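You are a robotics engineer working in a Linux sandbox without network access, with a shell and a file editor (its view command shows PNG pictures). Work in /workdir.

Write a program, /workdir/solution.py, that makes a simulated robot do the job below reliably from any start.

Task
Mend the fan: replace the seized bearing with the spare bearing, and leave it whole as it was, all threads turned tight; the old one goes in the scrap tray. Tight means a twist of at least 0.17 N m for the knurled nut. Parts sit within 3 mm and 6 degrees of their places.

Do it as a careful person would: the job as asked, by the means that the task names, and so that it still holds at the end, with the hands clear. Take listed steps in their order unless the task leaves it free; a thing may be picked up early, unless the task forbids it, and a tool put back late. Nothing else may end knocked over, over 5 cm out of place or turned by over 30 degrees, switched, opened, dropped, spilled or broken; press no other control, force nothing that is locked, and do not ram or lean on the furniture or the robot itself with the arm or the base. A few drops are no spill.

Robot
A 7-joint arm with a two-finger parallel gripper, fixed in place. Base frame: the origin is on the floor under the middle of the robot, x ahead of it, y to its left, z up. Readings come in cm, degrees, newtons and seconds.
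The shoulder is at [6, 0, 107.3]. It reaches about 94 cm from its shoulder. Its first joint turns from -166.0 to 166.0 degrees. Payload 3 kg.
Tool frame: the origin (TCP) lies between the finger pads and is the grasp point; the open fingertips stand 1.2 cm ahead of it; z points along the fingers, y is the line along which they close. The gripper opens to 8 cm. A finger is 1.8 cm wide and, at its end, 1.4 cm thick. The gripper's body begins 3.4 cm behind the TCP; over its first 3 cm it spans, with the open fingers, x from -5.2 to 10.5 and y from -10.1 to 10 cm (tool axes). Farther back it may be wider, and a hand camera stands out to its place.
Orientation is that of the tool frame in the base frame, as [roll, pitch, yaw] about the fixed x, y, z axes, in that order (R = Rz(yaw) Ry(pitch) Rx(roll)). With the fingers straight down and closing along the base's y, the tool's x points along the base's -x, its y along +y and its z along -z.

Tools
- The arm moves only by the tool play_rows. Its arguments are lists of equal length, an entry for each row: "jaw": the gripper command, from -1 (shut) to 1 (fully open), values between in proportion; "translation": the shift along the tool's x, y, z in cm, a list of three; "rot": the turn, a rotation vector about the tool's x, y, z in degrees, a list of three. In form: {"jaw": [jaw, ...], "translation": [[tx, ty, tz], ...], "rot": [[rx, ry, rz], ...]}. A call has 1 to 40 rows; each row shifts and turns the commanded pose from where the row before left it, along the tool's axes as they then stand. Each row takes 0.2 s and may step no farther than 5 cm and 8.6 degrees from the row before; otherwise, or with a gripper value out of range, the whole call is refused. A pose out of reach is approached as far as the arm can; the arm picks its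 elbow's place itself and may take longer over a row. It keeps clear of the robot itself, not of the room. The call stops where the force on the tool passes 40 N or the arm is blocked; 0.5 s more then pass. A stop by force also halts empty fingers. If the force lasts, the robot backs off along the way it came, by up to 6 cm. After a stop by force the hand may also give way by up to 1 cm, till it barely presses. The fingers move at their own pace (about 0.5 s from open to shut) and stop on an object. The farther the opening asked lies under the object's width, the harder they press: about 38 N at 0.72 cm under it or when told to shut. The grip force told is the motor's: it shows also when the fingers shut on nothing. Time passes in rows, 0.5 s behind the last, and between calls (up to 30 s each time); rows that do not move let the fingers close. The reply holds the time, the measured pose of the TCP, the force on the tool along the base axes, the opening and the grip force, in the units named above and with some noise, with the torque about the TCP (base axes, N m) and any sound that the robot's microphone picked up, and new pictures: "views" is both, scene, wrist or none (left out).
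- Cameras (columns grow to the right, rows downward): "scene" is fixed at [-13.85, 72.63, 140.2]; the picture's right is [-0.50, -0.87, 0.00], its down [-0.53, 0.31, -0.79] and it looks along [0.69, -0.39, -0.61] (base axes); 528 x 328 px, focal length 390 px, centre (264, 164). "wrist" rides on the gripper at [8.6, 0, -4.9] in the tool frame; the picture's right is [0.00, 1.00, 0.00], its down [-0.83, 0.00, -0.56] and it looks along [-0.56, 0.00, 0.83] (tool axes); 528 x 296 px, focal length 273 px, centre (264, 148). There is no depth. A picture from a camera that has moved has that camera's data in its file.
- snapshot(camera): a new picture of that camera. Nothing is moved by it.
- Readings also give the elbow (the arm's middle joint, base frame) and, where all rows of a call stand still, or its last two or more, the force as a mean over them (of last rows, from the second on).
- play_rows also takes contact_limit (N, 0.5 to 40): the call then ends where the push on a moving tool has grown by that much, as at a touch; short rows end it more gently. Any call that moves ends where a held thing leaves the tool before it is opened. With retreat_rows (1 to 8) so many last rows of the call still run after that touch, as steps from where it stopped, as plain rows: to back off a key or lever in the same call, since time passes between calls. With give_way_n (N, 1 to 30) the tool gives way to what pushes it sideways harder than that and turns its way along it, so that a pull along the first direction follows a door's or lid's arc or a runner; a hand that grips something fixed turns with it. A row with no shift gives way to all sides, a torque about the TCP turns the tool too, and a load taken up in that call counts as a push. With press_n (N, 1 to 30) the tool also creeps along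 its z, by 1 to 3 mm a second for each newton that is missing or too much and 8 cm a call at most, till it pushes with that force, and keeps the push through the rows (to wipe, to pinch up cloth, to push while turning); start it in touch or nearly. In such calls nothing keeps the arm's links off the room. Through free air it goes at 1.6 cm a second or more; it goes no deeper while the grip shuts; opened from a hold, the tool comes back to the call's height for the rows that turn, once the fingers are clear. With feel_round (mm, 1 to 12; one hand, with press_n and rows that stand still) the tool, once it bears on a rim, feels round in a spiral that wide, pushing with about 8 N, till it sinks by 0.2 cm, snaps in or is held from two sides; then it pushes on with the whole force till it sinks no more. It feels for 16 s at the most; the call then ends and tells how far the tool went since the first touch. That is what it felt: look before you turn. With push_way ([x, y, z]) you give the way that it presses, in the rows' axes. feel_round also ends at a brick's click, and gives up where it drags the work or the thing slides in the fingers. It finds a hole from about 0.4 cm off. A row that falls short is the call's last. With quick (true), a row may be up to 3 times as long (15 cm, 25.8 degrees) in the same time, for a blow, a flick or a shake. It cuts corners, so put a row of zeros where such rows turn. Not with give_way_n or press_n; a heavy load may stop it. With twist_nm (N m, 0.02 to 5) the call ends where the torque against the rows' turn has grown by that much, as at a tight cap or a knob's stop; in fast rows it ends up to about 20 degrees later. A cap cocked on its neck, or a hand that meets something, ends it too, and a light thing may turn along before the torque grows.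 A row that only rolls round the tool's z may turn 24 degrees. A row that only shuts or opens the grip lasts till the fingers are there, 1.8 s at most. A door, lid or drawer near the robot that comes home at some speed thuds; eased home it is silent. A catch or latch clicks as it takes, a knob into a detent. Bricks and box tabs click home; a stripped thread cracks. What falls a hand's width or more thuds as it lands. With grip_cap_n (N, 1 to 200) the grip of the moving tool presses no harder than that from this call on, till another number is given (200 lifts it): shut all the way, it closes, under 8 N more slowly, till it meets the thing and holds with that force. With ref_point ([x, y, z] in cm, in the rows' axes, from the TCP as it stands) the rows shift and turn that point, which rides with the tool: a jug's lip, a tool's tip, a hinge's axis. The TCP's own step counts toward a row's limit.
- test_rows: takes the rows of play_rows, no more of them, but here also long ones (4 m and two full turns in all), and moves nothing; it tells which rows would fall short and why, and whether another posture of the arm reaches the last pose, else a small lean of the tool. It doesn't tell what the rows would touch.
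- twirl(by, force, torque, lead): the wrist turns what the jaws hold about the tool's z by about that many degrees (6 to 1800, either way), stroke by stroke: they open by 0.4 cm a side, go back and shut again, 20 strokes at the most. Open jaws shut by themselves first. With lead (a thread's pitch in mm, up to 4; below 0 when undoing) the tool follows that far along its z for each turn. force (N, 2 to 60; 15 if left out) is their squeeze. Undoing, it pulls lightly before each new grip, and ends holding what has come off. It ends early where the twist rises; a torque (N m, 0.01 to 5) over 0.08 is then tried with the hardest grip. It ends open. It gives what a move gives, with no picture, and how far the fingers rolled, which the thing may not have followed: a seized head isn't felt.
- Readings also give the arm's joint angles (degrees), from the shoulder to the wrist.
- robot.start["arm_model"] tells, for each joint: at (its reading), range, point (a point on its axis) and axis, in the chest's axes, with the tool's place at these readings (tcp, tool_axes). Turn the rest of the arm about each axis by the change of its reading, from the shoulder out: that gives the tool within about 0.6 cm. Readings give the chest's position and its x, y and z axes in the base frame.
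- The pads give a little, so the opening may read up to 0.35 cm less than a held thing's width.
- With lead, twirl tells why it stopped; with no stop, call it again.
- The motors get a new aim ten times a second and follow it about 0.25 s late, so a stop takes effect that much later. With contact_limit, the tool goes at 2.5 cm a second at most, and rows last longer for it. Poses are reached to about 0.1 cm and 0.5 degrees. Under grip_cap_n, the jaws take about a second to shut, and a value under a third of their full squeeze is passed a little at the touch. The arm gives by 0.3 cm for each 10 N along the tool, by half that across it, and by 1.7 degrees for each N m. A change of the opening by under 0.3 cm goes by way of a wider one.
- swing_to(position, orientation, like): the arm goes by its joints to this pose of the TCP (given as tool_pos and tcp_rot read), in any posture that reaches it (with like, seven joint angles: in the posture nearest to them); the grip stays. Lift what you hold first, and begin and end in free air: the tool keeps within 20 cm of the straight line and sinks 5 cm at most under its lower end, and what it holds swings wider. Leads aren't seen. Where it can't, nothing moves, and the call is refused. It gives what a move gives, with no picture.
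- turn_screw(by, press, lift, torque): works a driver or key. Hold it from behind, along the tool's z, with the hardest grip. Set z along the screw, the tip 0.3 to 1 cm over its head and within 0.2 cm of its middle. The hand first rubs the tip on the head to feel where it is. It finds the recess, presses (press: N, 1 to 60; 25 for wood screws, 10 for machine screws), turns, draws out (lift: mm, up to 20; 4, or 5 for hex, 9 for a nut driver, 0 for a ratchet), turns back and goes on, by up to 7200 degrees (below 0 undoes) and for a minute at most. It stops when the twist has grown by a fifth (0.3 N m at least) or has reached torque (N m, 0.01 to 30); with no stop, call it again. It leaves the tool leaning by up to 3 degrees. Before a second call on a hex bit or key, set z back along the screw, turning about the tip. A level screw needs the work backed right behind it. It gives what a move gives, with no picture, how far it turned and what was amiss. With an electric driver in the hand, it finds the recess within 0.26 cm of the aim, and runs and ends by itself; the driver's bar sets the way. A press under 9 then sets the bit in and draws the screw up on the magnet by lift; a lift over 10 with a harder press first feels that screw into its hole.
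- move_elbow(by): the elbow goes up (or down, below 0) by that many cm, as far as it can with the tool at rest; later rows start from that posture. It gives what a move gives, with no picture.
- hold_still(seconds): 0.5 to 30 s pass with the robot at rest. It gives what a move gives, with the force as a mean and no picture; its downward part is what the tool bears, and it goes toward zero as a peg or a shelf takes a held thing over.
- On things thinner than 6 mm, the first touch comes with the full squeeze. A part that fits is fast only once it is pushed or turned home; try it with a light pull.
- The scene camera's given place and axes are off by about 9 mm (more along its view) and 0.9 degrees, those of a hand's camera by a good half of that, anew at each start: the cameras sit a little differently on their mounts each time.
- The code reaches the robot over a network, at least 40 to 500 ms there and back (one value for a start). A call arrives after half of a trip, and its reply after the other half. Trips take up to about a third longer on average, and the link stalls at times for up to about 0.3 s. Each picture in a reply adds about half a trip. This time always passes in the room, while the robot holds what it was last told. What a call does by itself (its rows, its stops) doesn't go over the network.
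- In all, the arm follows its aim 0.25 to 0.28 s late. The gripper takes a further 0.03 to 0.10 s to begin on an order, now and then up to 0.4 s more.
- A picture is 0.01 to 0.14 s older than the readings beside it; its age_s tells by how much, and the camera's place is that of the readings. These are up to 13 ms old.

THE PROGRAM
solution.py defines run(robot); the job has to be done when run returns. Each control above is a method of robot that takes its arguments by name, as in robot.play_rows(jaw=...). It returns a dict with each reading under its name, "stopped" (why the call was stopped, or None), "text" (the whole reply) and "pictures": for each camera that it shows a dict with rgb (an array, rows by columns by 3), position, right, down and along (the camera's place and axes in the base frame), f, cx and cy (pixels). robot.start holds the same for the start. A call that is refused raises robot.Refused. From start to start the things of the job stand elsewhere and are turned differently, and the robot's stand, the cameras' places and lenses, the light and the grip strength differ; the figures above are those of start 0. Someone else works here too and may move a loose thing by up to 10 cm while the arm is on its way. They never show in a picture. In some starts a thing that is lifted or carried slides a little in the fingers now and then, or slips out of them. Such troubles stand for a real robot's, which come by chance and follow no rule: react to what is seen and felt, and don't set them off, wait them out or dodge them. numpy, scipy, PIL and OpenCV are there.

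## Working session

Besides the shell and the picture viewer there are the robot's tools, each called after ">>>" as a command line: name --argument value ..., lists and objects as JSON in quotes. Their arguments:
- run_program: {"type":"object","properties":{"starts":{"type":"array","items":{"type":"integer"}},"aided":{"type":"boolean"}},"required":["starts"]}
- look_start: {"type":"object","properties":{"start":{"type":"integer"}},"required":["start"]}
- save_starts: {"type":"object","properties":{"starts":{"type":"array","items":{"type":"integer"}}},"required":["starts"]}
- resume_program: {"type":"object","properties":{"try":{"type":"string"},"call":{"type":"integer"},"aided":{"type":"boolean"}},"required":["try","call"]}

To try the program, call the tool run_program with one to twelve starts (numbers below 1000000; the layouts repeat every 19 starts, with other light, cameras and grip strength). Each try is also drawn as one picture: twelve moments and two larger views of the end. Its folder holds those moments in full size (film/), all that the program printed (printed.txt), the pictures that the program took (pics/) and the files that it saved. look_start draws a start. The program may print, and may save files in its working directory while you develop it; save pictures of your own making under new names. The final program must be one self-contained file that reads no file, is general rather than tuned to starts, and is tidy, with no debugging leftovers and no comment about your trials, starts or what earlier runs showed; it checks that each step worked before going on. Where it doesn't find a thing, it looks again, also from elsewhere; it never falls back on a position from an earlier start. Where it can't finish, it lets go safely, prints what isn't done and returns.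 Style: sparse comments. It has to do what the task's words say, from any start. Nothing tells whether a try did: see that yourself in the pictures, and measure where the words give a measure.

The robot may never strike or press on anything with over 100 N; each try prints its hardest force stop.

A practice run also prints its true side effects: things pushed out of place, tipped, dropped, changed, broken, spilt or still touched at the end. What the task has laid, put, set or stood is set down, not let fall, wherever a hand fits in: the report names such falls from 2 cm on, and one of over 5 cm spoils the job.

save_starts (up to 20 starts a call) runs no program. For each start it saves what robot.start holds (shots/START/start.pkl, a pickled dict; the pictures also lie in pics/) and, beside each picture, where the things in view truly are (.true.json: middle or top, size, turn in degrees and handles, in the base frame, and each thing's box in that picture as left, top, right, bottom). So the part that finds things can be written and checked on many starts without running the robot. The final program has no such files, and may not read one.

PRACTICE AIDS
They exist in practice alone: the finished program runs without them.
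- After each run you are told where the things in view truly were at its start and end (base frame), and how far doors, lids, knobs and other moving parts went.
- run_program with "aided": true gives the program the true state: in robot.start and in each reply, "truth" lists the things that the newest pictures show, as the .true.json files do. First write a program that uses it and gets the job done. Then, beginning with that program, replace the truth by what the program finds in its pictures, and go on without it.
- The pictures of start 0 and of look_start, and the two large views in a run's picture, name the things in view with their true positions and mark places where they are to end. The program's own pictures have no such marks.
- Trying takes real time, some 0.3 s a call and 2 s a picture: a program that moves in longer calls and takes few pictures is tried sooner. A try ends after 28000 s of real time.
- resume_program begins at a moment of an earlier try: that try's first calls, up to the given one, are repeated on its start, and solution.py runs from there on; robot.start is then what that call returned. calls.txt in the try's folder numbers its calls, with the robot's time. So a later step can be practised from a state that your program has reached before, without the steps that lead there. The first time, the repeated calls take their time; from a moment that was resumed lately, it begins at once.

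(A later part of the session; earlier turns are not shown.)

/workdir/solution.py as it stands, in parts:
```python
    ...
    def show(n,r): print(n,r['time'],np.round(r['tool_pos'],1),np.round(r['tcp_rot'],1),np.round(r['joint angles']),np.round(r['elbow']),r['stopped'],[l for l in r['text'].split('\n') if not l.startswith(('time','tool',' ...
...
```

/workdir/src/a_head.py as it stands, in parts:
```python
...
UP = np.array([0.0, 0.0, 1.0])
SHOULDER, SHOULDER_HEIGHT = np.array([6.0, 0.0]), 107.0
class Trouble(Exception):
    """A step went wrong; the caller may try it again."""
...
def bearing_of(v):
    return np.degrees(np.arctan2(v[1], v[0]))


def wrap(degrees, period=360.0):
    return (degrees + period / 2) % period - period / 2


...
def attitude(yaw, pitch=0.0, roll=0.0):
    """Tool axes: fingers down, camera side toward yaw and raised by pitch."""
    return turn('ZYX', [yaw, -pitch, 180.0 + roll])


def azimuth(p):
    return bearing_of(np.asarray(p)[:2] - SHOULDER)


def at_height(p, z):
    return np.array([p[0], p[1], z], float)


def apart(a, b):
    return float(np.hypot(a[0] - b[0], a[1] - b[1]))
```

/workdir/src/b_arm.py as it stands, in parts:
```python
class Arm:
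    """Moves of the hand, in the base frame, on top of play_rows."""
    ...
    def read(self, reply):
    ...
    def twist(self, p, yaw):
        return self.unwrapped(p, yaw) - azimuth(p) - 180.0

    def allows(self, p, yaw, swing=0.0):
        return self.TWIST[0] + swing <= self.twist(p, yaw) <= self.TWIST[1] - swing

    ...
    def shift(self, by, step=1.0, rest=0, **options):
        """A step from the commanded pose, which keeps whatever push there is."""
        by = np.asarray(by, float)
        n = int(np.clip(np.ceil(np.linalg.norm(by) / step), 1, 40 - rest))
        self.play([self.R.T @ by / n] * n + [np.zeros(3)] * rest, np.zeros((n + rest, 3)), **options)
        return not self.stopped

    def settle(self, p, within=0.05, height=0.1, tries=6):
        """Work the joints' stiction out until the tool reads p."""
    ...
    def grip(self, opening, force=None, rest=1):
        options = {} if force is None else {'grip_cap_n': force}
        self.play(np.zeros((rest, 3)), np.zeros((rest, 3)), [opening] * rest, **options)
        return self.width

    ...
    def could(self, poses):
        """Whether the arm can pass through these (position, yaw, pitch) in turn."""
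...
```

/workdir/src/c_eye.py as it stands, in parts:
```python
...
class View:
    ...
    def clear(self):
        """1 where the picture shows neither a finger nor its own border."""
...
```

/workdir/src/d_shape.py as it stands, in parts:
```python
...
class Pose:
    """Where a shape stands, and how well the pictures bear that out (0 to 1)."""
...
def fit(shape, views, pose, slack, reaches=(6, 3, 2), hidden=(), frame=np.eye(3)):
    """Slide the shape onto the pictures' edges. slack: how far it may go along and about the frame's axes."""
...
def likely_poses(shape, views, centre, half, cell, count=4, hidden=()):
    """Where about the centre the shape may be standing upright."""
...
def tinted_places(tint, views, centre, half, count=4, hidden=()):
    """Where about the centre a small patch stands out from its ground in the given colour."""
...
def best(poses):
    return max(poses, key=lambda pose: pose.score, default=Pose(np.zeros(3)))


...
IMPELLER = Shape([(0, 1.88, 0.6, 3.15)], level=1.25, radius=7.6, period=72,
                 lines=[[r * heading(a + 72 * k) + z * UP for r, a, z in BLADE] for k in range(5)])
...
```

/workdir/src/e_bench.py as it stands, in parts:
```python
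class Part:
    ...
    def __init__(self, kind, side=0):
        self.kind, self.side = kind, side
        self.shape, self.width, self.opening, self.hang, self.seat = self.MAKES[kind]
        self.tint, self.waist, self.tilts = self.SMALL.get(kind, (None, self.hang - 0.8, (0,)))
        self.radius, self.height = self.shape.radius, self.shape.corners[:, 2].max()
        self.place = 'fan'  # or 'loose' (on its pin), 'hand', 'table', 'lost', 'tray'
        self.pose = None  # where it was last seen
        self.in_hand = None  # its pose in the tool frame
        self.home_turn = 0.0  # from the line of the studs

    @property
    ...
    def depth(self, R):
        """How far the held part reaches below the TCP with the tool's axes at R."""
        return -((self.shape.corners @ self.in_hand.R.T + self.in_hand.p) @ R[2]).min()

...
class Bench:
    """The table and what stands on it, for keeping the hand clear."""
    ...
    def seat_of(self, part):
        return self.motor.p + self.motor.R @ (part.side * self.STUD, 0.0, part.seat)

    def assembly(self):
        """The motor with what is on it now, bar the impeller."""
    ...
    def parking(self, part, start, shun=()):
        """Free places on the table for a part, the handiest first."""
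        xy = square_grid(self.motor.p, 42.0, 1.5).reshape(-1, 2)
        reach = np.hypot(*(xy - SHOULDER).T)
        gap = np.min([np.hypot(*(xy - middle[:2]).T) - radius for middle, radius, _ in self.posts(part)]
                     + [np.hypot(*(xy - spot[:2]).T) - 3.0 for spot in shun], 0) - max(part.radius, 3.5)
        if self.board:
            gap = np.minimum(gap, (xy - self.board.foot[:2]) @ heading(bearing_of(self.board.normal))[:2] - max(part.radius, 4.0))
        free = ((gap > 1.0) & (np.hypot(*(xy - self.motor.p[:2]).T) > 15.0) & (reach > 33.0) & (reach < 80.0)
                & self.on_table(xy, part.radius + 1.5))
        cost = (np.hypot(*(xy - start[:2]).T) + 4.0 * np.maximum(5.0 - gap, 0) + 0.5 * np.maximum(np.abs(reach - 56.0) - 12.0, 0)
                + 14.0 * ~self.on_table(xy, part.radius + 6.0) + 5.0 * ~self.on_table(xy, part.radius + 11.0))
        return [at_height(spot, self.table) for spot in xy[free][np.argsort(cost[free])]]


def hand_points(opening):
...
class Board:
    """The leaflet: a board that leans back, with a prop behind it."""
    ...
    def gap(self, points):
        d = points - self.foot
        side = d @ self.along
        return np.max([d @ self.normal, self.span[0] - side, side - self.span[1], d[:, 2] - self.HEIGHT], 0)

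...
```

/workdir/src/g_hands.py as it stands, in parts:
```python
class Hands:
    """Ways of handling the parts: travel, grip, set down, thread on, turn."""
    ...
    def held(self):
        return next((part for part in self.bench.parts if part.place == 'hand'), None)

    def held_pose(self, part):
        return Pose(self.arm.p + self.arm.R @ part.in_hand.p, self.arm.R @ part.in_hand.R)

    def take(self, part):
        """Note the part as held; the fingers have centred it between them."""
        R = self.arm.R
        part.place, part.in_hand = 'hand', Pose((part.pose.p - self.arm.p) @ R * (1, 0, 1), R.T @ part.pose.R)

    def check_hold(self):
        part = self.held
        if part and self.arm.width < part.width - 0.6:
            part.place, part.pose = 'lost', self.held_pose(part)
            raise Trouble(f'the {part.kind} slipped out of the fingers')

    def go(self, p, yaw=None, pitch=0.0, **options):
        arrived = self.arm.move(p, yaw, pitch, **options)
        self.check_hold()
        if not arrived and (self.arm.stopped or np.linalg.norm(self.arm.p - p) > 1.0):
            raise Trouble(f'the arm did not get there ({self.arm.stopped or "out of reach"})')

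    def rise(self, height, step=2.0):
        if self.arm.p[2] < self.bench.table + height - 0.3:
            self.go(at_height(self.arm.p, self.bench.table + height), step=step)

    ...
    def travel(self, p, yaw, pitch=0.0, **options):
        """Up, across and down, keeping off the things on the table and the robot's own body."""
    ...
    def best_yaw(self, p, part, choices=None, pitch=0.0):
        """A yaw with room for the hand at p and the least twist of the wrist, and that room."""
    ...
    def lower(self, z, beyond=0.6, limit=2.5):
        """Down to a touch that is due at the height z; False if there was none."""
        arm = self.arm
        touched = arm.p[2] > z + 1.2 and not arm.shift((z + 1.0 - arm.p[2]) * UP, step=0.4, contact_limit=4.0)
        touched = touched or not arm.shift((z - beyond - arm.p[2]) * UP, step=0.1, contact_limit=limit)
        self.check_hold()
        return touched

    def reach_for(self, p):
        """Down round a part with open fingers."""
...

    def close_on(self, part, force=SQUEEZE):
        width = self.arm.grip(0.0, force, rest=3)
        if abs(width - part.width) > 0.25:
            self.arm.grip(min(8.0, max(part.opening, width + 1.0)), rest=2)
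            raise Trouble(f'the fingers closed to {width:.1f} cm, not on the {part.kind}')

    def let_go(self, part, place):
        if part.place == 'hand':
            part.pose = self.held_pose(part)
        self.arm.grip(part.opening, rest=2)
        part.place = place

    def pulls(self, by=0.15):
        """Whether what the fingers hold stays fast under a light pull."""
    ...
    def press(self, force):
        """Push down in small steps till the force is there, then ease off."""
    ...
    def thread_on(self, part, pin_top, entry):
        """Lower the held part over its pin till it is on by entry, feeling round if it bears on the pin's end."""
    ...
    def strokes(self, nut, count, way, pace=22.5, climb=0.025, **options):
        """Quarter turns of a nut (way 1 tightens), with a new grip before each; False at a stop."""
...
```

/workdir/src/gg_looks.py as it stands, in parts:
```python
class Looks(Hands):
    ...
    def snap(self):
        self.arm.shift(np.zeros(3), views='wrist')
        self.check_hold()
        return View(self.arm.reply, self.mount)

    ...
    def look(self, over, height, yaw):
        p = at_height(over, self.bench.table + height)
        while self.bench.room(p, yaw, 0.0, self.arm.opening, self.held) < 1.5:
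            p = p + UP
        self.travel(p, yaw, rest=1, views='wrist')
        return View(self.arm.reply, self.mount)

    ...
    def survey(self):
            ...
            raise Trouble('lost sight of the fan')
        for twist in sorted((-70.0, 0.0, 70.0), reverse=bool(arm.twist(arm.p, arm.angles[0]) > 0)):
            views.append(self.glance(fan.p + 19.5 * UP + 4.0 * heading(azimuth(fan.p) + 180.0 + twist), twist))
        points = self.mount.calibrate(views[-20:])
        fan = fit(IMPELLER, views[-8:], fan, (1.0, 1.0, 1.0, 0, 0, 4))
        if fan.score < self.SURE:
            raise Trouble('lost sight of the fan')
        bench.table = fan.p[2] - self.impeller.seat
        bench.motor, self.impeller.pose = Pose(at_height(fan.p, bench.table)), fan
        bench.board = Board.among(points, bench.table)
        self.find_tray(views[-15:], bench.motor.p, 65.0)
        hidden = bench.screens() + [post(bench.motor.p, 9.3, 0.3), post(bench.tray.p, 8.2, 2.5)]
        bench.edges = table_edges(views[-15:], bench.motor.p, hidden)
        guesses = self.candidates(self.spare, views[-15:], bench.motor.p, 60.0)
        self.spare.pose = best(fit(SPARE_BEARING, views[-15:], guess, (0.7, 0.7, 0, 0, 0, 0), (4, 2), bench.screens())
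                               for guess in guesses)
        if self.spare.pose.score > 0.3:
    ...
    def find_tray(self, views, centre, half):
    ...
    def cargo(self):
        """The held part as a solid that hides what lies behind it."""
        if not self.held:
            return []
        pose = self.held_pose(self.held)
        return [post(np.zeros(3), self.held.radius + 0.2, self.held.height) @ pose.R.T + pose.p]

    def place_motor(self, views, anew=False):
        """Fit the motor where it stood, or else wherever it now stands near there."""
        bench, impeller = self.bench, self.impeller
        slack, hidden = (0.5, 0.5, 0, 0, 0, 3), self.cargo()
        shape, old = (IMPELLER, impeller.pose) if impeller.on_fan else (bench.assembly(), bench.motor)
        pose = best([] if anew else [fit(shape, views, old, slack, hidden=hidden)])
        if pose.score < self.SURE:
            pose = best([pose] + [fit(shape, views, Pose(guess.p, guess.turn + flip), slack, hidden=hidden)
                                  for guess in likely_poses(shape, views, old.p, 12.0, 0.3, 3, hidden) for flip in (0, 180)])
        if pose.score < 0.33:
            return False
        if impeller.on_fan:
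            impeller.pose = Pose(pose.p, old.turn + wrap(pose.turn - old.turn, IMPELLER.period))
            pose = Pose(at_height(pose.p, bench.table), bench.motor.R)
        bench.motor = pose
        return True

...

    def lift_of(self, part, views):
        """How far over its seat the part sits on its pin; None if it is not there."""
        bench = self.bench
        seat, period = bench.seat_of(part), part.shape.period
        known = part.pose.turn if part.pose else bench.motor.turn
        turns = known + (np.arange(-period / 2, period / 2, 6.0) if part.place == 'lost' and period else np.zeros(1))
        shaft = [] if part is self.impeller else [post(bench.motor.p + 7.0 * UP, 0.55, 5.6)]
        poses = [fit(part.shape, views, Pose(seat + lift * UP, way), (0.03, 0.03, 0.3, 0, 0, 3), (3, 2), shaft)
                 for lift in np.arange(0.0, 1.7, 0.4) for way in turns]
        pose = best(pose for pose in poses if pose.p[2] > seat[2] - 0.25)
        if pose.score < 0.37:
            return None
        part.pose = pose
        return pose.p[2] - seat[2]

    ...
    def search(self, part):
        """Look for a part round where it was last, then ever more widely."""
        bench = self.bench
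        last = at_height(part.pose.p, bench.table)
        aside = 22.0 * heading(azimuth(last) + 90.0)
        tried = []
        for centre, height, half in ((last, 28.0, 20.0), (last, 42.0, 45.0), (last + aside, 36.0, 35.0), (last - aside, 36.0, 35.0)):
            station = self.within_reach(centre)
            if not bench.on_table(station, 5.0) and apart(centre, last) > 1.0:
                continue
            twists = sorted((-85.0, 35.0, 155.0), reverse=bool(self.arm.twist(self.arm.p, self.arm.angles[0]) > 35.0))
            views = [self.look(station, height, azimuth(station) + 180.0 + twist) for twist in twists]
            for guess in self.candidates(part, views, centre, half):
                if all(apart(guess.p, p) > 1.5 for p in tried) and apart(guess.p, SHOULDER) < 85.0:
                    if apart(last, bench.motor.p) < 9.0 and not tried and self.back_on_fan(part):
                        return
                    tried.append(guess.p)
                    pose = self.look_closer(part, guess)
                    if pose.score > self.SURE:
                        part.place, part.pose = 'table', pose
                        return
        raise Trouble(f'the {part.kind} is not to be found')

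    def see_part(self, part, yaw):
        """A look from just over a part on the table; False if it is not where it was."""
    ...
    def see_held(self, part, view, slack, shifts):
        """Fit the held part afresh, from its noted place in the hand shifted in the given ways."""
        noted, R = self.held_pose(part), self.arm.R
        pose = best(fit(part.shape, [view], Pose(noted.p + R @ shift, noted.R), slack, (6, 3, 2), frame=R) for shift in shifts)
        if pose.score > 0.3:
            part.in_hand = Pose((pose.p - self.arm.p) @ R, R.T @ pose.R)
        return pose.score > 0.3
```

```bash
cd /workdir && python3 - <<'E'
s=open('src/gg_looks.py').read()
i=s.index('    def place_motor'); j=s.index('    def lift_of')
s=s[:i]+'''    def place_motor(self, views):
        """Fit the motor where it stood, or else wherever it now stands near there."""
        bench, impeller = self.bench, self.impeller
        slack, hidden = (0.5, 0.5, 0, 0, 0, 3), self.cargo()
        shape, old = (IMPELLER, impeller.pose) if impeller.on_fan else (bench.assembly(), bench.motor)
        pose = fit(shape, views, old, slack, hidden=hidden) if old.score else old
        if pose.score < self.SURE:
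            pose = best([pose] + [fit(shape, views, Pose(guess.p, guess.turn + flip), slack, hidden=hidden)
                                  for guess in likely_poses(shape, views, old.p, 12.0, 0.3, 3, hidden) for flip in (0, 180)])
        if pose.score < 0.35:
            return False
        if impeller.on_fan:
            impeller.pose = Pose(pose.p, old.turn + wrap(pose.turn - old.turn, IMPELLER.period), pose.score)
            pose = Pose(at_height(pose.p, bench.table), bench.motor.R, bench.motor.score)
        elif not old.score:
            impeller.home_turn -= pose.turn
        bench.motor = pose
        return True

    def motor_views(self, yaw, part=None, more=0.0):
        """Two looks at the motor; the hand ends at the given yaw, above the shaft or the part's stud."""
        bench = self.bench
        height = 19.0 + 3.5 * (self.impeller.on_fan or part is self.impeller) + more
        first = self.look(bench.motor.p, height, yaw + (70.0 if self.arm.twist(bench.motor.p, yaw) < 40.0 else -70.0))
        if part and part.side:
            return [first, self.look(bench.seat_of(part), height - 3.5, yaw)]
        return [first, self.look(bench.motor.p, height, yaw)]

    def see_motor(self, yaw, part=None):
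        for more in (0.0, 10.0):
            views = self.motor_views(yaw, part, more)
            if self.place_motor(views):
                return views
        raise Trouble('the motor is not to be made out')

    def see_on_fan(self, part, yaw):
        """How far over its seat the part sits."""
        lift = self.lift_of(part, self.see_motor(yaw, part))
        if lift is None:
            part.place, part.pose = 'lost', part.pose or Pose(self.bench.seat_of(part))
            raise Trouble(f'the {part.kind} is not on the fan')
        return lift

'''+s[j:]
s=s.replace('''        seat, period = bench.seat_of(part), part.shape.period
''','''        seat, period = bench.seat_of(part), part.shape.period
        play = 0.03 if part.place == 'fan' else 0.15
''').replace("(0.03, 0.03, 0.3, 0, 0, 3), (3, 2), shaft)","(play, play, 0.3, 0, 0, 3), (4, 2), shaft)")
s=s.replace('''        tried = []
        for centre''','''        if part.in_hand and apart(last, bench.motor.p) < 9.0:
            views = self.motor_views(azimuth(last) + 180.0, part)
            if self.lift_of(part, views) is not None:
                part.place = 'loose'
                return
        tried = []
        for centre''')
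s=s.replace('''                    if apart(last, bench.motor.p) < 9.0 and not tried and self.back_on_fan(part):
                        return
''','')
s=s.replace("bench.motor, self.impeller.pose = Pose(at_height(fan.p, bench.table)), fan","bench.motor, self.impeller.pose, self.impeller.home_turn = Pose(at_height(fan.p, bench.table)), fan, fan.turn")
s+='''
    def in_tray(self, p):
        tray = self.bench.tray
        return bool(np.all(np.abs((p - tray.p) @ tray.R)[:2] < (4.4, 5.9)))
'''
open('src/gg_looks.py','w').write(s)
s=open('src/e_bench.py').read()
s=s.replace("(np.hypot(*(xy - self.motor.p[:2]).T) > 15.0)","(np.hypot(*(xy - self.motor.p[:2]).T) > max(15.0, 12.0 + part.radius))")
s=s.replace('''        self.in_hand = None  # its pose in the tool frame
''','''        self.in_hand = None  # its pose in the tool frame
        self.held_at = self.width
''')
open('src/e_bench.py','w').write(s)
s=open('src/g_hands.py').read()
s=s.replace('''R.T @ part.pose.R)

''','''R.T @ part.pose.R)
        part.held_at = self.arm.width

''',1).replace("if part and self.arm.width < part.width - 0.6:","if part and self.arm.width < part.held_at - 0.6:")
s=s.replace('''    def close_on(self, part, force=SQUEEZE):
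        width = self.arm.grip(0.0, force, rest=3)
        if abs(width - part.width) > 0.25:''','''    def close_on(self, part, force=SQUEEZE, play=0.25):
        width = self.arm.grip(0.0, force, rest=3)
        if abs(width - part.width) > play:''')
open('src/g_hands.py','w').write(s)
E
cat > src/h_job.py <<'E'


class Job(Looks):
    """The steps of the repair; each may be called again after trouble."""

    LEAN = (-28.0, 48.0)  # pitches at which the hand clears the table

    def steps(self):
        first, second = self.nuts
        return [('find the fan, the spare bearing and the tray', self.survey),
                ('take off the impeller', self.remove_impeller),
                ('take off the first nut', lambda: self.take_off(first, self.undo_nut)),
                ('take off the second nut', lambda: self.take_off(second, self.undo_nut)),
                ('take off the end shield', lambda: self.take_off(self.shield, self.lift_shield)),
                ('put the seized bearing in the scrap tray', self.scrap_bearing),
                ('fit the spare bearing', self.fit_spare),
                ('fit the end shield', self.fit_shield),
                ('screw on the first nut', lambda: self.fit_nut(first)),
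                ('screw on the second nut', lambda: self.fit_nut(second)),
                ('fit the impeller', self.fit_impeller),
                ('clear the hand', self.withdraw)]

    def across_studs(self):
        motor = self.bench.motor
        return min((motor.turn + 90.0, motor.turn - 90.0), key=lambda yaw: abs(self.arm.twist(motor.p, yaw) - 20.0))

    def along_studs(self, nut):
        p, line = self.bench.seat_of(nut), self.bench.motor.turn
        return min((line, line + 180.0), key=lambda yaw: abs(self.arm.twist(p, yaw) - np.mean(Arm.TWIST)))

    def park(self, part):
        """Set the held part down on a free place, as upright as the hand can turn it."""
        arm, bench = self.arm, self.bench
        pitch, still_off = self.righting(part.in_hand.R[:, 2])
        R = attitude(0.0, pitch)
        shun = []
        for spot in bench.parking(part, arm.p)[:400]:
            p = spot + part.depth(R) * UP
            if any(apart(spot, other) < 3.0 + part.radius for other in shun):
                continue
            yaw, room = self.best_yaw(p, part, pitch=pitch)
            if room < 0.0 or self.bench.room(p + 2.5 * UP, yaw, pitch, part.opening, part) < 1.5:
                continue
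            shun.append(spot)
            if len(shun) > 6:
                break
            if not arm.could([(at_height(arm.p, max(arm.p[2], p[2] + 6.0)), *arm.angles[:2]), (p + 6.0 * UP, yaw, pitch), (p, yaw, pitch)]):
                continue
            self.travel(p + 3.5 * UP, yaw, pitch)
            if self.lower(p[2]) and arm.p[2] < p[2] + 1.0:
                self.let_go(part, 'table' if still_off < 8.0 else 'lost')
                part.pose = Pose(at_height(part.pose.p, bench.table), part.pose.turn)
                return self.go(arm.p + 5.0 * UP, step=1.0)
            self.go(arm.p + 3.0 * UP, step=1.0)
        raise Trouble(f'found no place to set the {part.kind} down')

    def righting(self, top):
        """The pitch that brings a direction in the tool frame nearest to upright, and the tilt that is left."""
        pitch = float(np.clip(np.degrees(np.arctan2(top[0], -top[2])), *self.LEAN))
        pitch = pitch if abs(pitch) > 3.0 else 0.0
        return pitch, np.degrees(np.arccos(np.clip(attitude(0.0, pitch)[2] @ top, -1.0, 1.0)))

    def leaning_place(self, part, yaw, pitch):
        """The TCP for a grip that puts the lowest corners of the pads on the part."""
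        R = attitude(yaw, pitch)
        p = part.pose.p + part.waist * part.pose.R[:, 2] - R @ (np.clip(-pitch / 90.0, -0.4, 0.4), 0.0, 0.75)
        return at_height(p, max(p[2], self.bench.table + 0.2 - 1.2 * R[2, 2] + 0.7 * abs(R[2, 0])))

    def lean_in(self, part, grips, above):
        """Fingers round the part in the first of the grips (yaw, pitch) that the arm can take."""
        for yaw, pitch in grips[:12]:
            p = self.leaning_place(part, yaw, pitch)
            start = at_height(self.arm.p, max(self.arm.p[2], p[2] + above))
            if self.arm.could([(start, *self.arm.angles[:2]), (p + above * UP, yaw, pitch), (p, yaw, pitch)]):
                self.travel(p + above * UP, yaw, pitch)
                return self.reach_for(p)
        raise Trouble(f'the hand cannot get at the {part.kind}')

    def move_to_the_open(self, part):
        """For a part that has tipped over or lies hard by something."""
        arm, bench, top = self.arm, self.bench, part.pose.R[:, 2]
        rated = []
        for yaw, pitch in itertools.product(bearing_of(top) + np.arange(0.0, 360.0, 15.0), (-28.0, -15.0, 0.0, 15.0, 30.0, 40.0, 48.0)):
            p, R = self.leaning_place(part, yaw, pitch), attitude(yaw, pitch)
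            room = bench.room(p, yaw, pitch, part.opening, part)
            if room > 0.15 and arm.allows(p, yaw):
                askew = abs(top @ R[:, 1])
                rated.append((self.righting(top @ R)[1] / 8.0 + 20.0 * askew + abs(pitch - 10.0) / 40.0 - 2.0 * min(room, 1.5), yaw, pitch))
        arm.grip(part.opening)
        self.lean_in(part, [grip for _, *grip in sorted(rated)], 5.0)
        self.close_on(part, play=0.7)
        self.take(part)
        self.go(arm.p + 2.5 * UP, step=0.6)
        self.park(part)

    def fitting_yaw(self, part, turn_in_hand):
        """The hand's yaw that puts the part on as it was, or else in a way that looks the same."""
        motor, period = self.bench.motor, part.shape.period
        yaw = motor.turn + part.home_turn - turn_in_hand
        return next(yaw + k * period for k in (0, 1, -1, 2) if self.arm.allows(motor.p, yaw + k * period))

    def picking_yaws(self, part):
        """Yaws for picking a part up from which the wrist can fit it as it was."""
        if not part.shape.period:
            return None
        motor = self.bench.motor
        there = self.across_studs() + np.array([0.0, 180.0]) if part is self.shield else azimuth(motor.p) + np.arange(120.0, 301.0, 10.0)
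        return [yaw + part.pose.turn - motor.turn - part.home_turn for yaw in there if self.arm.allows(motor.p, yaw, 5.0)]

    def pick_up(self, part):
        """Get a part from the table into the hand, unless it turns up on the fan or in the tray."""
        arm = self.arm
        for _ in range(12):
            if part.place == 'lost':
                self.search(part)
            if part.place != 'table' or (part is self.old and self.in_tray(part.pose.p)):
                return
            p = part.pose.p + part.hang * UP
            yaw, room = self.best_yaw(p, part, self.picking_yaws(part))
            if room < 0.3:
                yaw, room = self.best_yaw(p, part)
            arm.grip(part.opening)
            if part.pose.tilt > 8.0 or room < 0.3:
                self.move_to_the_open(part)
            elif self.see_part(part, yaw):
                self.reach_for(part.pose.p + part.hang * UP)
                self.close_on(part)
                self.take(part)
                spin = 3.0 * bool(part.shape.period)
                if not self.see_held(part, self.snap(), (0.4, 0.05, 0, 0, 0, spin), np.outer((0, -0.5, 0.5), (1, 0, 0))):
                    self.let_go(part, 'lost')
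                    raise Trouble(f'the {part.kind} does not sit right in the fingers')
                return self.go(arm.p + 3.0 * UP, step=0.6)
        raise Trouble(f'could not pick the {part.kind} up')

    def take_off(self, part, free):
        if part.place == 'lost':
            self.search(part)
        if part.on_fan:
            free(part)
        if part.place == 'hand':
            self.park(part)

    def remove_impeller(self):
        self.take_off(self.impeller, self.pull_impeller)
        self.see_motor(azimuth(self.bench.motor.p) + 180.0)

    def locate_on_fan(self, part, yaw):
        self.arm.grip(part.opening)
        lift = self.see_on_fan(part, yaw)
        lift = lift if part.place == 'loose' or lift > 0.25 else 0.0
        part.pose = Pose(self.bench.seat_of(part) + max(lift, 0.0) * UP, part.pose.R, part.pose.score)

    def grip_on_fan(self, part, yaw, force=Hands.SQUEEZE):
        self.locate_on_fan(part, yaw)
        self.reach_for(part.pose.p + part.hang * UP)
        self.close_on(part, force)

    def pull_off(self, part, pin_top, force):
        """Straight up till the part is off its seat and its pin."""
        arm = self.arm
        start = arm.p[2]
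        self.take(part)
        arm.shift(1.6 * UP, step=0.1, contact_limit=force)
        self.check_hold()
        if arm.stopped and arm.p[2] < start + 0.8:
            arm.shift((start - arm.p[2]) * UP, step=0.2)
            self.let_go(part, 'loose')
            raise Trouble(f'the {part.kind} would not come off')
        self.rise(pin_top + part.depth(arm.R) + 1.4, step=0.6)

    def pull_impeller(self, part):
        self.grip_on_fan(part, azimuth(self.bench.motor.p) + 180.0)
        self.pull_off(part, Bench.SHAFT_TOP, 22.0)

    def lift_shield(self, part):
        self.grip_on_fan(part, self.across_studs())
        self.pull_off(part, Bench.SHAFT_TOP, 15.0)

    def undo_nut(self, nut):
        arm, bench = self.arm, self.bench
        self.grip_on_fan(nut, self.along_studs(nut) - 45.0, force=42.0)
        seat = bench.seat_of(nut)
        done = int((nut.pose.p[2] - seat[2]) / 0.025)
        nut.place = 'loose'
        for force in (42.0, 200.0, 200.0):
            self.strokes(nut, 1, -1, pace=9.0, grip_cap_n=force)
            done += 1
            if abs(arm.reply['moment'][2]) < 0.1:
                break
        while done < 18:
            self.strokes(nut, 3, -1, grip_cap_n=25.0)
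            done += 3
        for done in range(done, 45):
            self.strokes(nut, 1, -1, climb=0.025 * (done < 26), grip_cap_n=self.SQUEEZE)
            if not self.pulls():
                nut.pose = Pose(at_height(seat, seat[2] + 0.025 * np.clip(done + 1, 23, 27)))
                return self.pull_off(nut, Bench.STUD_TOP, 6.0)
        raise Trouble('the nut does not come off')

    def grip_bearing(self, bearing):
        """Grip a bearing on the shaft, leaning so that the hand's body passes the shaft's end."""
        bench, pitch = self.bench, 42.0
        self.locate_on_fan(bearing, self.across_studs())
        rated = []
        for side, off in itertools.product((90.0, -90.0), (0, -15, 15, -30, 30, -45, 45)):
            yaw = bench.motor.turn + side + off
            p, R = self.leaning_place(bearing, yaw, pitch), attitude(yaw, pitch)
            room = min(bench.board.gap(hand_points(4.3) @ R.T + p).min(), 4.0) if bench.board else 4.0
            strain = max(abs(apart(p - 22.0 * R[:, 2], SHOULDER) - 52.0) - 10.0, 0.0)
            if self.arm.allows(p, yaw) and room > 1.0:
                rated.append((abs(off) / 15.0 - room + strain / 2.0, yaw, pitch))
        self.lean_in(bearing, [grip for _, *grip in sorted(rated)], 7.5)
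        self.close_on(bearing, 40.0)

    def scrap_bearing(self):
        arm, bench, old = self.arm, self.bench, self.old
        self.pick_up(old)
        if old.on_fan:
            self.grip_bearing(old)
            self.pull_off(old, Bench.SHAFT_TOP, 22.0)
        if old.place == 'hand':
            yaw = min((bench.tray.turn, bench.tray.turn + 180.0), key=lambda yaw: abs(arm.twist(bench.tray.p, yaw) - 10.0))
            self.find_tray([self.look(bench.tray.p, 17.0, yaw)], bench.tray.p, 12.0)
            p = bench.tray.p + (0.4 + old.depth(arm.R)) * UP
            self.travel(p + 3.5 * UP, yaw)
            if not self.lower(p[2]) or arm.p[2] > p[2] + 1.0:
                raise Trouble('the seized bearing did not reach the bottom of the tray')
            self.let_go(old, 'lost')
            seen = best(tinted_places(old.tint, [self.look(arm.p, 12.0, yaw)], bench.tray.p, 5.0))
            if seen.score < 0.1 or not self.in_tray(seen.p):
                raise Trouble('the seized bearing is not in the tray')
            old.pose = seen
        old.place = 'tray'

    def bring(self, part, yaw, pin_top):
        """With the held part to over its pin, for a last look at both."""
        bench = self.bench
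        view = self.look(bench.seat_of(part), pin_top + part.hang + (4.5 if part.tint else 2.5), yaw)
        spin = 3.0 * bool(part.shape.period)
        if not self.see_held(part, view, (0.03, 0.03, 0.4, 0, 0, spin), np.outer((0, 0.4, 0.8), UP)):
            raise Trouble(f'the {part.kind} has shifted in the fingers')
        if part is not self.impeller:
            pose = fit(bench.assembly(), [view], bench.motor, (0.1, 0.1, 0, 0, 0, 0.7), (4, 3, 2), self.cargo())
            if pose.score < 0.33:
                raise Trouble('the motor is not where it was')
            bench.motor = pose

    def bring_turned(self, part):
        """Bring a part whose turn matters."""
        self.bring(part, self.fitting_yaw(part, self.held_pose(part).turn - self.arm.angles[0]), Bench.SHAFT_TOP)
        off = wrap(self.bench.motor.turn + part.home_turn - self.held_pose(part).turn, part.shape.period)
        if abs(off) > 0.5:
            self.go(self.arm.p, self.arm.angles[0] + off)

    def confirm_seated(self, part, yaw, fast):
        """Let go and look whether the part sits on its seat."""
        self.let_go(part, 'fan' if fast else 'loose')
        self.rise(Bench.SHAFT_TOP + 4.0, step=1.0)
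        lift = self.see_on_fan(part, yaw)
        part.place = 'fan' if lift < (0.22 if fast else 0.03) else 'loose'
        if part.place == 'loose':
            raise Trouble(f'the {part.kind} is not home: it stands {lift:.2f} cm proud')

    def fit_spare(self):
        arm, bench, spare = self.arm, self.bench, self.spare
        self.pick_up(spare)
        if spare.place == 'hand':
            arm.sounds.clear()
            self.bring(spare, self.across_studs(), Bench.SHAFT_TOP)
            self.thread_on(spare, Bench.SHAFT_TOP, 0.9)
            arm.shift((bench.table + 9.4 - arm.p[2]) * UP, step=0.25, contact_limit=6.0, give_way_n=2.0)
            self.check_hold()
            self.let_go(spare, 'loose')
            self.rise(Bench.SHAFT_TOP + 4.0)
        self.grip_bearing(spare)
        self.press(13.0)
        self.confirm_seated(spare, self.across_studs(), 'snap' in arm.sounds)

    def fit_shield(self):
        arm, bench, shield = self.arm, self.bench, self.shield
        self.pick_up(shield)
        if shield.on_fan:
            self.lift_shield(shield)
        self.bring_turned(shield)
        seated = bench.seat_of(shield) - arm.R @ shield.in_hand.p
        arm.settle(seated + 5.0 * UP, within=0.04, height=0.3)
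        for _ in range(6):
            arm.shift((seated[2] - 0.1 - arm.p[2]) * UP, step=0.2, contact_limit=3.0, give_way_n=1.5)
            self.check_hold()
            if arm.p[2] < seated[2] + 0.1:
                break
        if arm.p[2] > seated[2] + 0.7:
            raise Trouble('the end shield would not go down')
        self.confirm_seated(shield, self.across_studs(), True)

    def fit_nut(self, nut):
        arm, bench = self.arm, self.bench
        self.pick_up(nut)
        if nut.place == 'hand':
            self.bring(nut, self.along_studs(nut) + 45.0, Bench.STUD_TOP)
            self.thread_on(nut, Bench.STUD_TOP, 0.27)
            self.lower(arm.p[2] - 0.2, beyond=0.3, limit=2.0)
            self.strokes(nut, 1, 1, pace=15.0, climb=0.05, ref_point=[*nut.in_hand.p[:2].tolist(), 0.0])
            self.let_go(nut, 'loose')
            arm.settle(bench.seat_of(nut) + (nut.hang + 0.6) * UP, within=0.04)
        else:
            self.grip_on_fan(nut, self.along_studs(nut) + 45.0)
        self.confirm_seated(nut, self.across_studs(), self.tighten(nut))

    def tighten(self, nut):
        """Run the nut down, then turn it till the pads slip; whether it bears the twist asked."""
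        arm = self.arm
        seated = self.bench.seat_of(nut) + nut.hang * UP
        for _ in range(14):
            if not self.strokes(nut, 3, 1, climb=0.025 * (arm.p[2] > seated[2] + 0.15), twist_nm=0.12, grip_cap_n=25.0):
                break
        else:
            raise Trouble('the nut does not run down its thread')
        for force in (42.0, 200.0):
            for _ in range(4):
                if arm.p[2] < seated[2] - 0.08:
                    arm.grip(nut.opening)
                    arm.settle(seated + 0.05 * UP, within=0.06)
                self.strokes(nut, 1, 1, pace=7.5, climb=0.0, grip_cap_n=force)
            free = self.strokes(nut, 1, 1, pace=4.5, climb=0.0, twist_nm=0.2)
            if abs(arm.reply['moment'][2]) > 0.185 or (not free and 'torque' in arm.stopped):
                return True
        raise Trouble('the nut does not get tight')

    def fit_impeller(self):
        arm, bench, impeller = self.arm, self.bench, self.impeller
        self.pick_up(impeller)
        if impeller.on_fan:
            self.pull_impeller(impeller)
        arm.sounds.clear()
        self.bring_turned(impeller)
        self.thread_on(impeller, Bench.SHAFT_TOP, 0.9)
        self.lower((bench.seat_of(impeller) - arm.R @ impeller.in_hand.p)[2])
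        self.press(13.0)
        self.confirm_seated(impeller, self.across_studs(), 'snap' in arm.sounds)

    def withdraw(self):
        self.arm.grip(8.0)
        self.rise(30.0)

    def recover(self):
        """After trouble: set down what is held, open the fingers and get clear."""
        arm = self.arm
        if not self.bench.motor:
            return
        with suppress(Trouble):
            self.check_hold()
        if self.held:
            with suppress(Trouble):
                self.go(arm.p + 1.0 * UP, step=0.3)
                self.park(self.held)
        if not self.held and arm.opening < 3.0:
            arm.grip(min(max(arm.width + 1.2, 3.5), 8.0), rest=2)
        self.rise(Bench.SHAFT_TOP + 5.0, step=1.0)

    def give_up(self):
        """Put down what is still held, on whatever lies below, and get clear."""
        if self.held:
            self.lower(self.bench.table + self.held.hang)
            self.let_go(self.held, 'lost')
        if self.bench.motor:
            self.rise(Bench.SHAFT_TOP + 5.0, step=1.0)
            self.withdraw()
E
cat > src/y_run.py <<'E'


def run(robot):
    job = Job(robot)
    steps = job.steps()
    for index, (name, step) in enumerate(steps):
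        for _ in range(6):
            try:
                step()
                break
            except (Trouble, robot.Refused) as trouble:
                print(f'Trying to {name}: {trouble}.')
                with suppress(Trouble, robot.Refused):
                    job.recover()
        else:
            with suppress(Trouble, robot.Refused):
                job.give_up()
            print('Not done: ' + '; '.join(name for name, _ in steps[index:]) + '.')
            return
    print('The fan is mended and the seized bearing lies in the scrap tray.')
E
cat > src/z_dev.py <<'E'


import pickle, time, sys, traceback, copy
np.set_printoptions(precision=2, suppress=True, linewidth=170)
def log(*a):
    with open('log.txt', 'a') as f: print(*a, file=f)
def short(r):
    drop = ('joint angles', 'elbow', 'chest', 'joints allow', 'wrist_force' if 'mean force' in r else '@')
    t = ' | '.join(l for l in r['text'].split('\n') if not l.startswith(drop))
    for x, y in (('tool_pos', 'p'), ('tcp_rot', 'r'), ('mean force', 'F'), ('wrist_force', 'f'), ('grip_width', 'w'), ('grasp_force', 'g'), ('moment', 'M'), ('time', 't'), ("; the commanded pose now lies on the row's line, as far along as the tool got", ''), ('the force on the tool changed by as much as was asked', 'TOUCH')): t = t.replace(x, y)
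    return t
def stack():
    f = sys._getframe(2); out = []
    while f and len(out) < 9:
        n = f.f_code.co_name
        if n not in ('call', 'note', 'play', 'move', 'go', 'travel', 'look', 'shift', '<listcomp>', '<lambda>', 'run', 'snap', 'glance') and 'Job' in globals() and any(n in vars(c) for c in (Job, Looks, Hands)): out.append(n)
        f = f.f_back
    return '<'.join(out[:3])
class Spy:
    def __init__(s, robot):
        s.state = lambda: None; s._r = robot; s.start = robot.start; s.Refused = robot.Refused; s.n = 0; s.meta = []; s.last = ''; s.note(robot.start)
    def note(s, r):
        if 'wrist' in (r.get('pictures') or {}):
            s.meta.append(dict(state=s.state(), n=s.n, tag=stack(), cam={k: v for k, v in r['pictures']['wrist'].items() if k != 'rgb'}, png=cv2.imencode('.png', r['pictures']['wrist']['rgb'])[1], reply={k: v for k, v in r.items() if k not in ('pictures', 'arm_model')}))
    def __getattr__(s, name):
        def call(**k):
            st = stack()
            if st != s.last: log('>', st); s.last = st
            r = getattr(s._r, name)(**k); s.n += 1
            if name == 'test_rows': log(s.n, 'test', r['text'][:200].replace('\n', ' | ')); return r
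            s.note(r)
            o = {a: b for a, b in k.items() if a not in ('jaw', 'translation', 'rot', 'ref_point') and not (isinstance(b, str) and b == 'none')}
            log(s.n, len(k.get('jaw', ())), o or '', short(r), '#%d' % (len(s.meta) - 1) if 'wrist' in (r.get('pictures') or {}) else '')
            return r
        return call
    def save(s):
        pickle.dump(s.meta, open('meta.pkl', 'wb'))
def _pose(p): return None if p is None else (np.array(p.p), np.array(p.R), float(p.score))
def _dump(job):
    b = job.bench
    return dict(mount=job.mount.x.copy(), table=b.table, motor=_pose(b.motor), tray=_pose(b.tray), board=b.board and dict(vars(b.board)), edges=b.edges,
                parts=[dict(place=p.place, pose=_pose(p.pose), in_hand=_pose(p.in_hand), home_turn=p.home_turn, held_at=p.held_at) for p in b.parts])
def _restore(job, d):
    b = job.bench; P = lambda t: None if t is None else Pose(*t)
    job.mount.x = np.array(d['mount']); b.table = d['table']; b.motor = P(d['motor']); b.tray = P(d['tray']); b.edges = d['edges']
    if d['board']: b.board = Board.__new__(Board); vars(b.board).update(d['board'])
    for p, e in zip(b.parts, d['parts']): p.place, p.pose, p.in_hand, p.home_turn, p.held_at = e['place'], P(e['pose']), P(e['in_hand']), e['home_turn'], e['held_at']
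def _fmt(x):
    if isinstance(x, Pose): return f'{x.p} t{x.turn:.1f} tilt{x.tilt:.0f} s{x.score:.2f}'
    if isinstance(x, Part): return f'{x.kind}/{x.place} {_fmt(x.pose)}' + (f' ih{x.in_hand.p} s' if x.place == 'hand' else '')
    if isinstance(x, list): return '[' + ', '.join(_fmt(y) for y in x[:4]) + ']'
    return f'{x:.2f}' if isinstance(x, float) else str(x)
def _trace(cls, name, show):
    f = getattr(cls, name)
    def w(self, *a, **k):
        t = time.time(); r = f(self, *a, **k); log('*', name, show(self, a, r), f'{time.time() - t:.0f}s' if time.time() - t > 5 else ''); return r
    setattr(cls, name, w)
_trace(Looks, 'place_motor', lambda s, a, r: f'{r} {_fmt(s.bench.motor)}')
for _n in ('lift_of', 'see_part', 'see_held', 'look_closer', 'search', 'candidates'): _trace(Looks, _n, lambda s, a, r: f'{_fmt(r)} | {_fmt(a[0])}')
_trace(Looks, 'spot_impeller', lambda s, a, r: _fmt(r))
_trace(Looks, 'find_tray', lambda s, a, r: _fmt(s.bench.tray))
_trace(Looks, 'survey', lambda s, a, r: f'table {s.bench.table:.2f} mount {s.mount.x} spare {_fmt(s.spare)} edges {[(round(bearing_of(n)), round(o - n @ s.bench.motor.p[:2])) for n, o in s.bench.edges]} board {s.bench.board is not None}')
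_trace(Job, 'bring', lambda s, a, r: _fmt(s.bench.motor))
_trace(Job, 'tighten', lambda s, a, r: f"{r} {s.arm.reply['moment']} {s.arm.stopped}")
_run, _Job, _print = run, Job, print
def run(robot):
    global Job, print
    robot = Spy(robot); keep = []
    def print(*a): log('!!', *a); _print(robot.n, *a)
    def make(r):
        global Job
        Job = _Job; job = _Job(r); robot.state = lambda: _dump(job); keep.append(job)
        if 'SETUP' in globals(): SETUP(job)
        return job
    Job = make
    try: _run(robot)
    except Exception: print(traceback.format_exc()[-900:])
    finally: robot.save()
E
echo > exp.py
cat > mk.sh <<'E'
cat src/a_head.py src/b_arm.py src/c_eye.py src/d_shape.py src/e_bench.py src/g_hands.py src/gg_looks.py src/h_job.py src/y_run.py > clean.py
if [ "$1" = clean ]; then cp clean.py solution.py; else cat clean.py src/z_dev.py exp.py > solution.py; fi
python3 -m pyflakes clean.py 2>/dev/null; python3 -c "import solution"
E
rm src/f_looks_dev.txt; sh mk.sh; cat > lg.py <<'E'
import sys,re,glob
d=sorted(glob.glob(f'/workdir/runs/{sys.argv[1]}*' if '_' not in sys.argv[1] else f'/workdir/runs/{sys.argv[1]}'))[-1]
rng=len(sys.argv)>3 and sys.argv[2].isdigit()
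a,b=(int(sys.argv[2]),int(sys.argv[3])) if rng else (0,-1)
n=0
for l in open(d+'/log.txt'):
    l=l.rstrip(); m=re.match(r'(\d+) ',l)
    if m: n=int(m.group(1))
    if not rng:
        if l.startswith('!!') or (l.startswith('*') and 'v' in sys.argv[2:]): print(n,l[:230])
        elif m and ('heard' in l or 'out of reach' in l or 'left the' in l or 'passed its limit' in l or 'blocked' in l): print(n,'  ',' '.join(re.findall(r'heard: [^|]*|out of reach.{0,90}|stopped[^|]*',l))[:140])
        continue
    if not a<=n<=b: continue
    if m:
        l=re.sub(r't: [\d.]+ \| ','',l)
        if 'r' not in sys.argv[4:]: l=re.sub(r'\| r: [^|]*','',l)
        if 'm' not in sys.argv[4:]: l=re.sub(r'\| M: [^|]*','',l)
        l=re.sub(r'\| stops so far[^|]*','',l); l=re.sub(r"'views': 'wrist'",'',l)
        for x,y in (("'contact_limit': ",'c'),("'grip_cap_n': ",'cap'),("'give_way_n': ",'gw'),("'twist_nm': ",'tw'),(' | ',' '),(', ',' '),('stopped in row','row'),(': ',''),(' (the readings are from after the stop)',''),('; the commanded pose is now the measured one','')): l=l.replace(x,y)
    print(l[:190])
E
```

```text
(no output)
```

>>> run_program --starts '[57]'

```text
start 57: the program crashed; ended at 0 s after 0 calls; force stops 0; side effects: none; picture: runs/026_start57/film.png
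truly, at the start (base frame, cm): exhaust fan motor middle [55.0, 31.8, 80.3], turned 10.0 degrees; end shield middle [55.3, 30.0, 81.5], turned 10.0 degrees; spare bearing middle [46.1, 45.2, 74.4], turned 171.0 degrees; knurled nut middle [50.1, 29.1, 81.4], turned 10.0 degrees; knurled nut middle [60.5, 31.0, 81.4], turned 10.0 degrees; fan impeller middle [55.3, 30.0, 86.2], turned 10.0 degrees; tray top [32.5, 60.8, 74.4], turned -45.0 degrees; scrap tray middle [32.5, 60.8, 75.2], turned -45.0 degrees; fan leaflet middle [65.2, 57.4, 87.3], turned -49.0 degrees
truly, at the end (base frame, cm): exhaust fan motor middle [55.0, 31.8, 80.3], turned 10.0 degrees; end shield middle [55.3, 30.0, 81.5], turned 10.0 degrees; spare bearing middle [46.1, 45.2, 74.4], turned 171.0 degrees; knurled nut middle [50.1, 29.1, 81.4], turned 10.0 degrees; knurled nut middle [60.5, 31.0, 81.4], turned 10.0 degrees; fan impeller middle [55.3, 30.0, 86.2], turned 10.0 degrees; tray top [32.5, 60.8, 74.4], turned -45.0 degrees; scrap tray middle [32.5, 60.8, 75.2], turned -45.0 degrees; fan leaflet middle [65.2, 57.4, 87.3], turned -49.0 degrees
 t = time.time(); r = f(self, *a, **k); log('*', name, show(self, a, r), f'{time.time() - t:.0f}s' if time.time() - t > 5 else ''); return r
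                         ~^^^^^^^^^^^^^^^
  File "solution.py", line 1017, in survey
    views.append(self.glance(top, arm.twist(top, arm.angles[0])))
                 ~~~~~~~~~~~^^^^^^^^^^^^^^^^^^^^^^^^^^^^^^^^^^^^
  File "solution.py", line 986, in glance
    self.go(p, azimuth(p) + 180.0 + twist, rest=1, views='wrist')
    ~~~~~~~^^^^^^^^^^^^^^^^^^^^^^^^^^^^^^^^^^^^^^^^^^^^^^^^^^^^^^
  File "solution.py", line 815, in go
    arrived = self.arm.move(p, yaw, pitch, **options)
  File "solution.py", line 115, in move
    self.play(shifts[i:i + 40], turns[i:i + 40], views=views if last else 'none', **options)
    ~~~~~~~~~^^^^^^^^^^^^^^^^^^^^^^^^^^^^^^^^^^^^^^^^^^^^^^^^^^^^^^^^^^^^^^^^^^^^^^^^^^^^^^^
  File "solution.py", line 81, in play
    return self.read(self.robot.play_rows(
                     ~~~~~~~~~~~~~~~~~~~~^
        jaw=[float(np.clip(w / 4.0 - 1.0, -1.0, 1.0)) for w in openings],
        ^^^^^^^^^^^^^^^^^^^^^^^^^^^^^^^^^^^^^^^^^^^^^^^^^^^^^^^^^^^^^^^^^
        translation=np.asarray(shifts, float).tolist(),
        ^^^^^^^^^^^^^^^^^^^^^^^^^^^^^^^^^^^^^^^^^^^^^^^
        rot=np.asarray(turns, float).tolist(), **options))
        ^^^^^^^^^^^^^^^^^^^^^^^^^^^^^^^^^^^^^^^^^^^^^^^^^
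  File "solution.py", line 1616, in call
    if st != s.last: log('>', st); s.last = st
                     ~~~^^^^^^^^^
  File "solution.py", line 1594, in log
    with open('log.txt', 'a') as f: print(*a, file=f)
                                    ~~~~~^^^^^^^^^^^^
TypeError: print() got an unexpected keyword argument 'file'

During handling of the above exception, another exception occurred:

Traceback (most recent call last):
  File "solution.py", line 1665, in run
    except Exception: print(traceback.format_exc()[-900:])
                      ~~~~~^^^^^^^^^^^^^^^^^^^^^^^^^^^^^^^
  File "solution.py", line 1657, in print
    def print(*a): log('!!', *a); _print(robot.n, *a)
                   ~~~^^^^^^^^^^
  File "solution.py", line 1594, in log
    with open('log.txt', 'a') as f: print(*a, file=f)
                                    ~~~~~^^^^^^^^^^^^
TypeError: print() got an unexpected keyword argument 'file'
```

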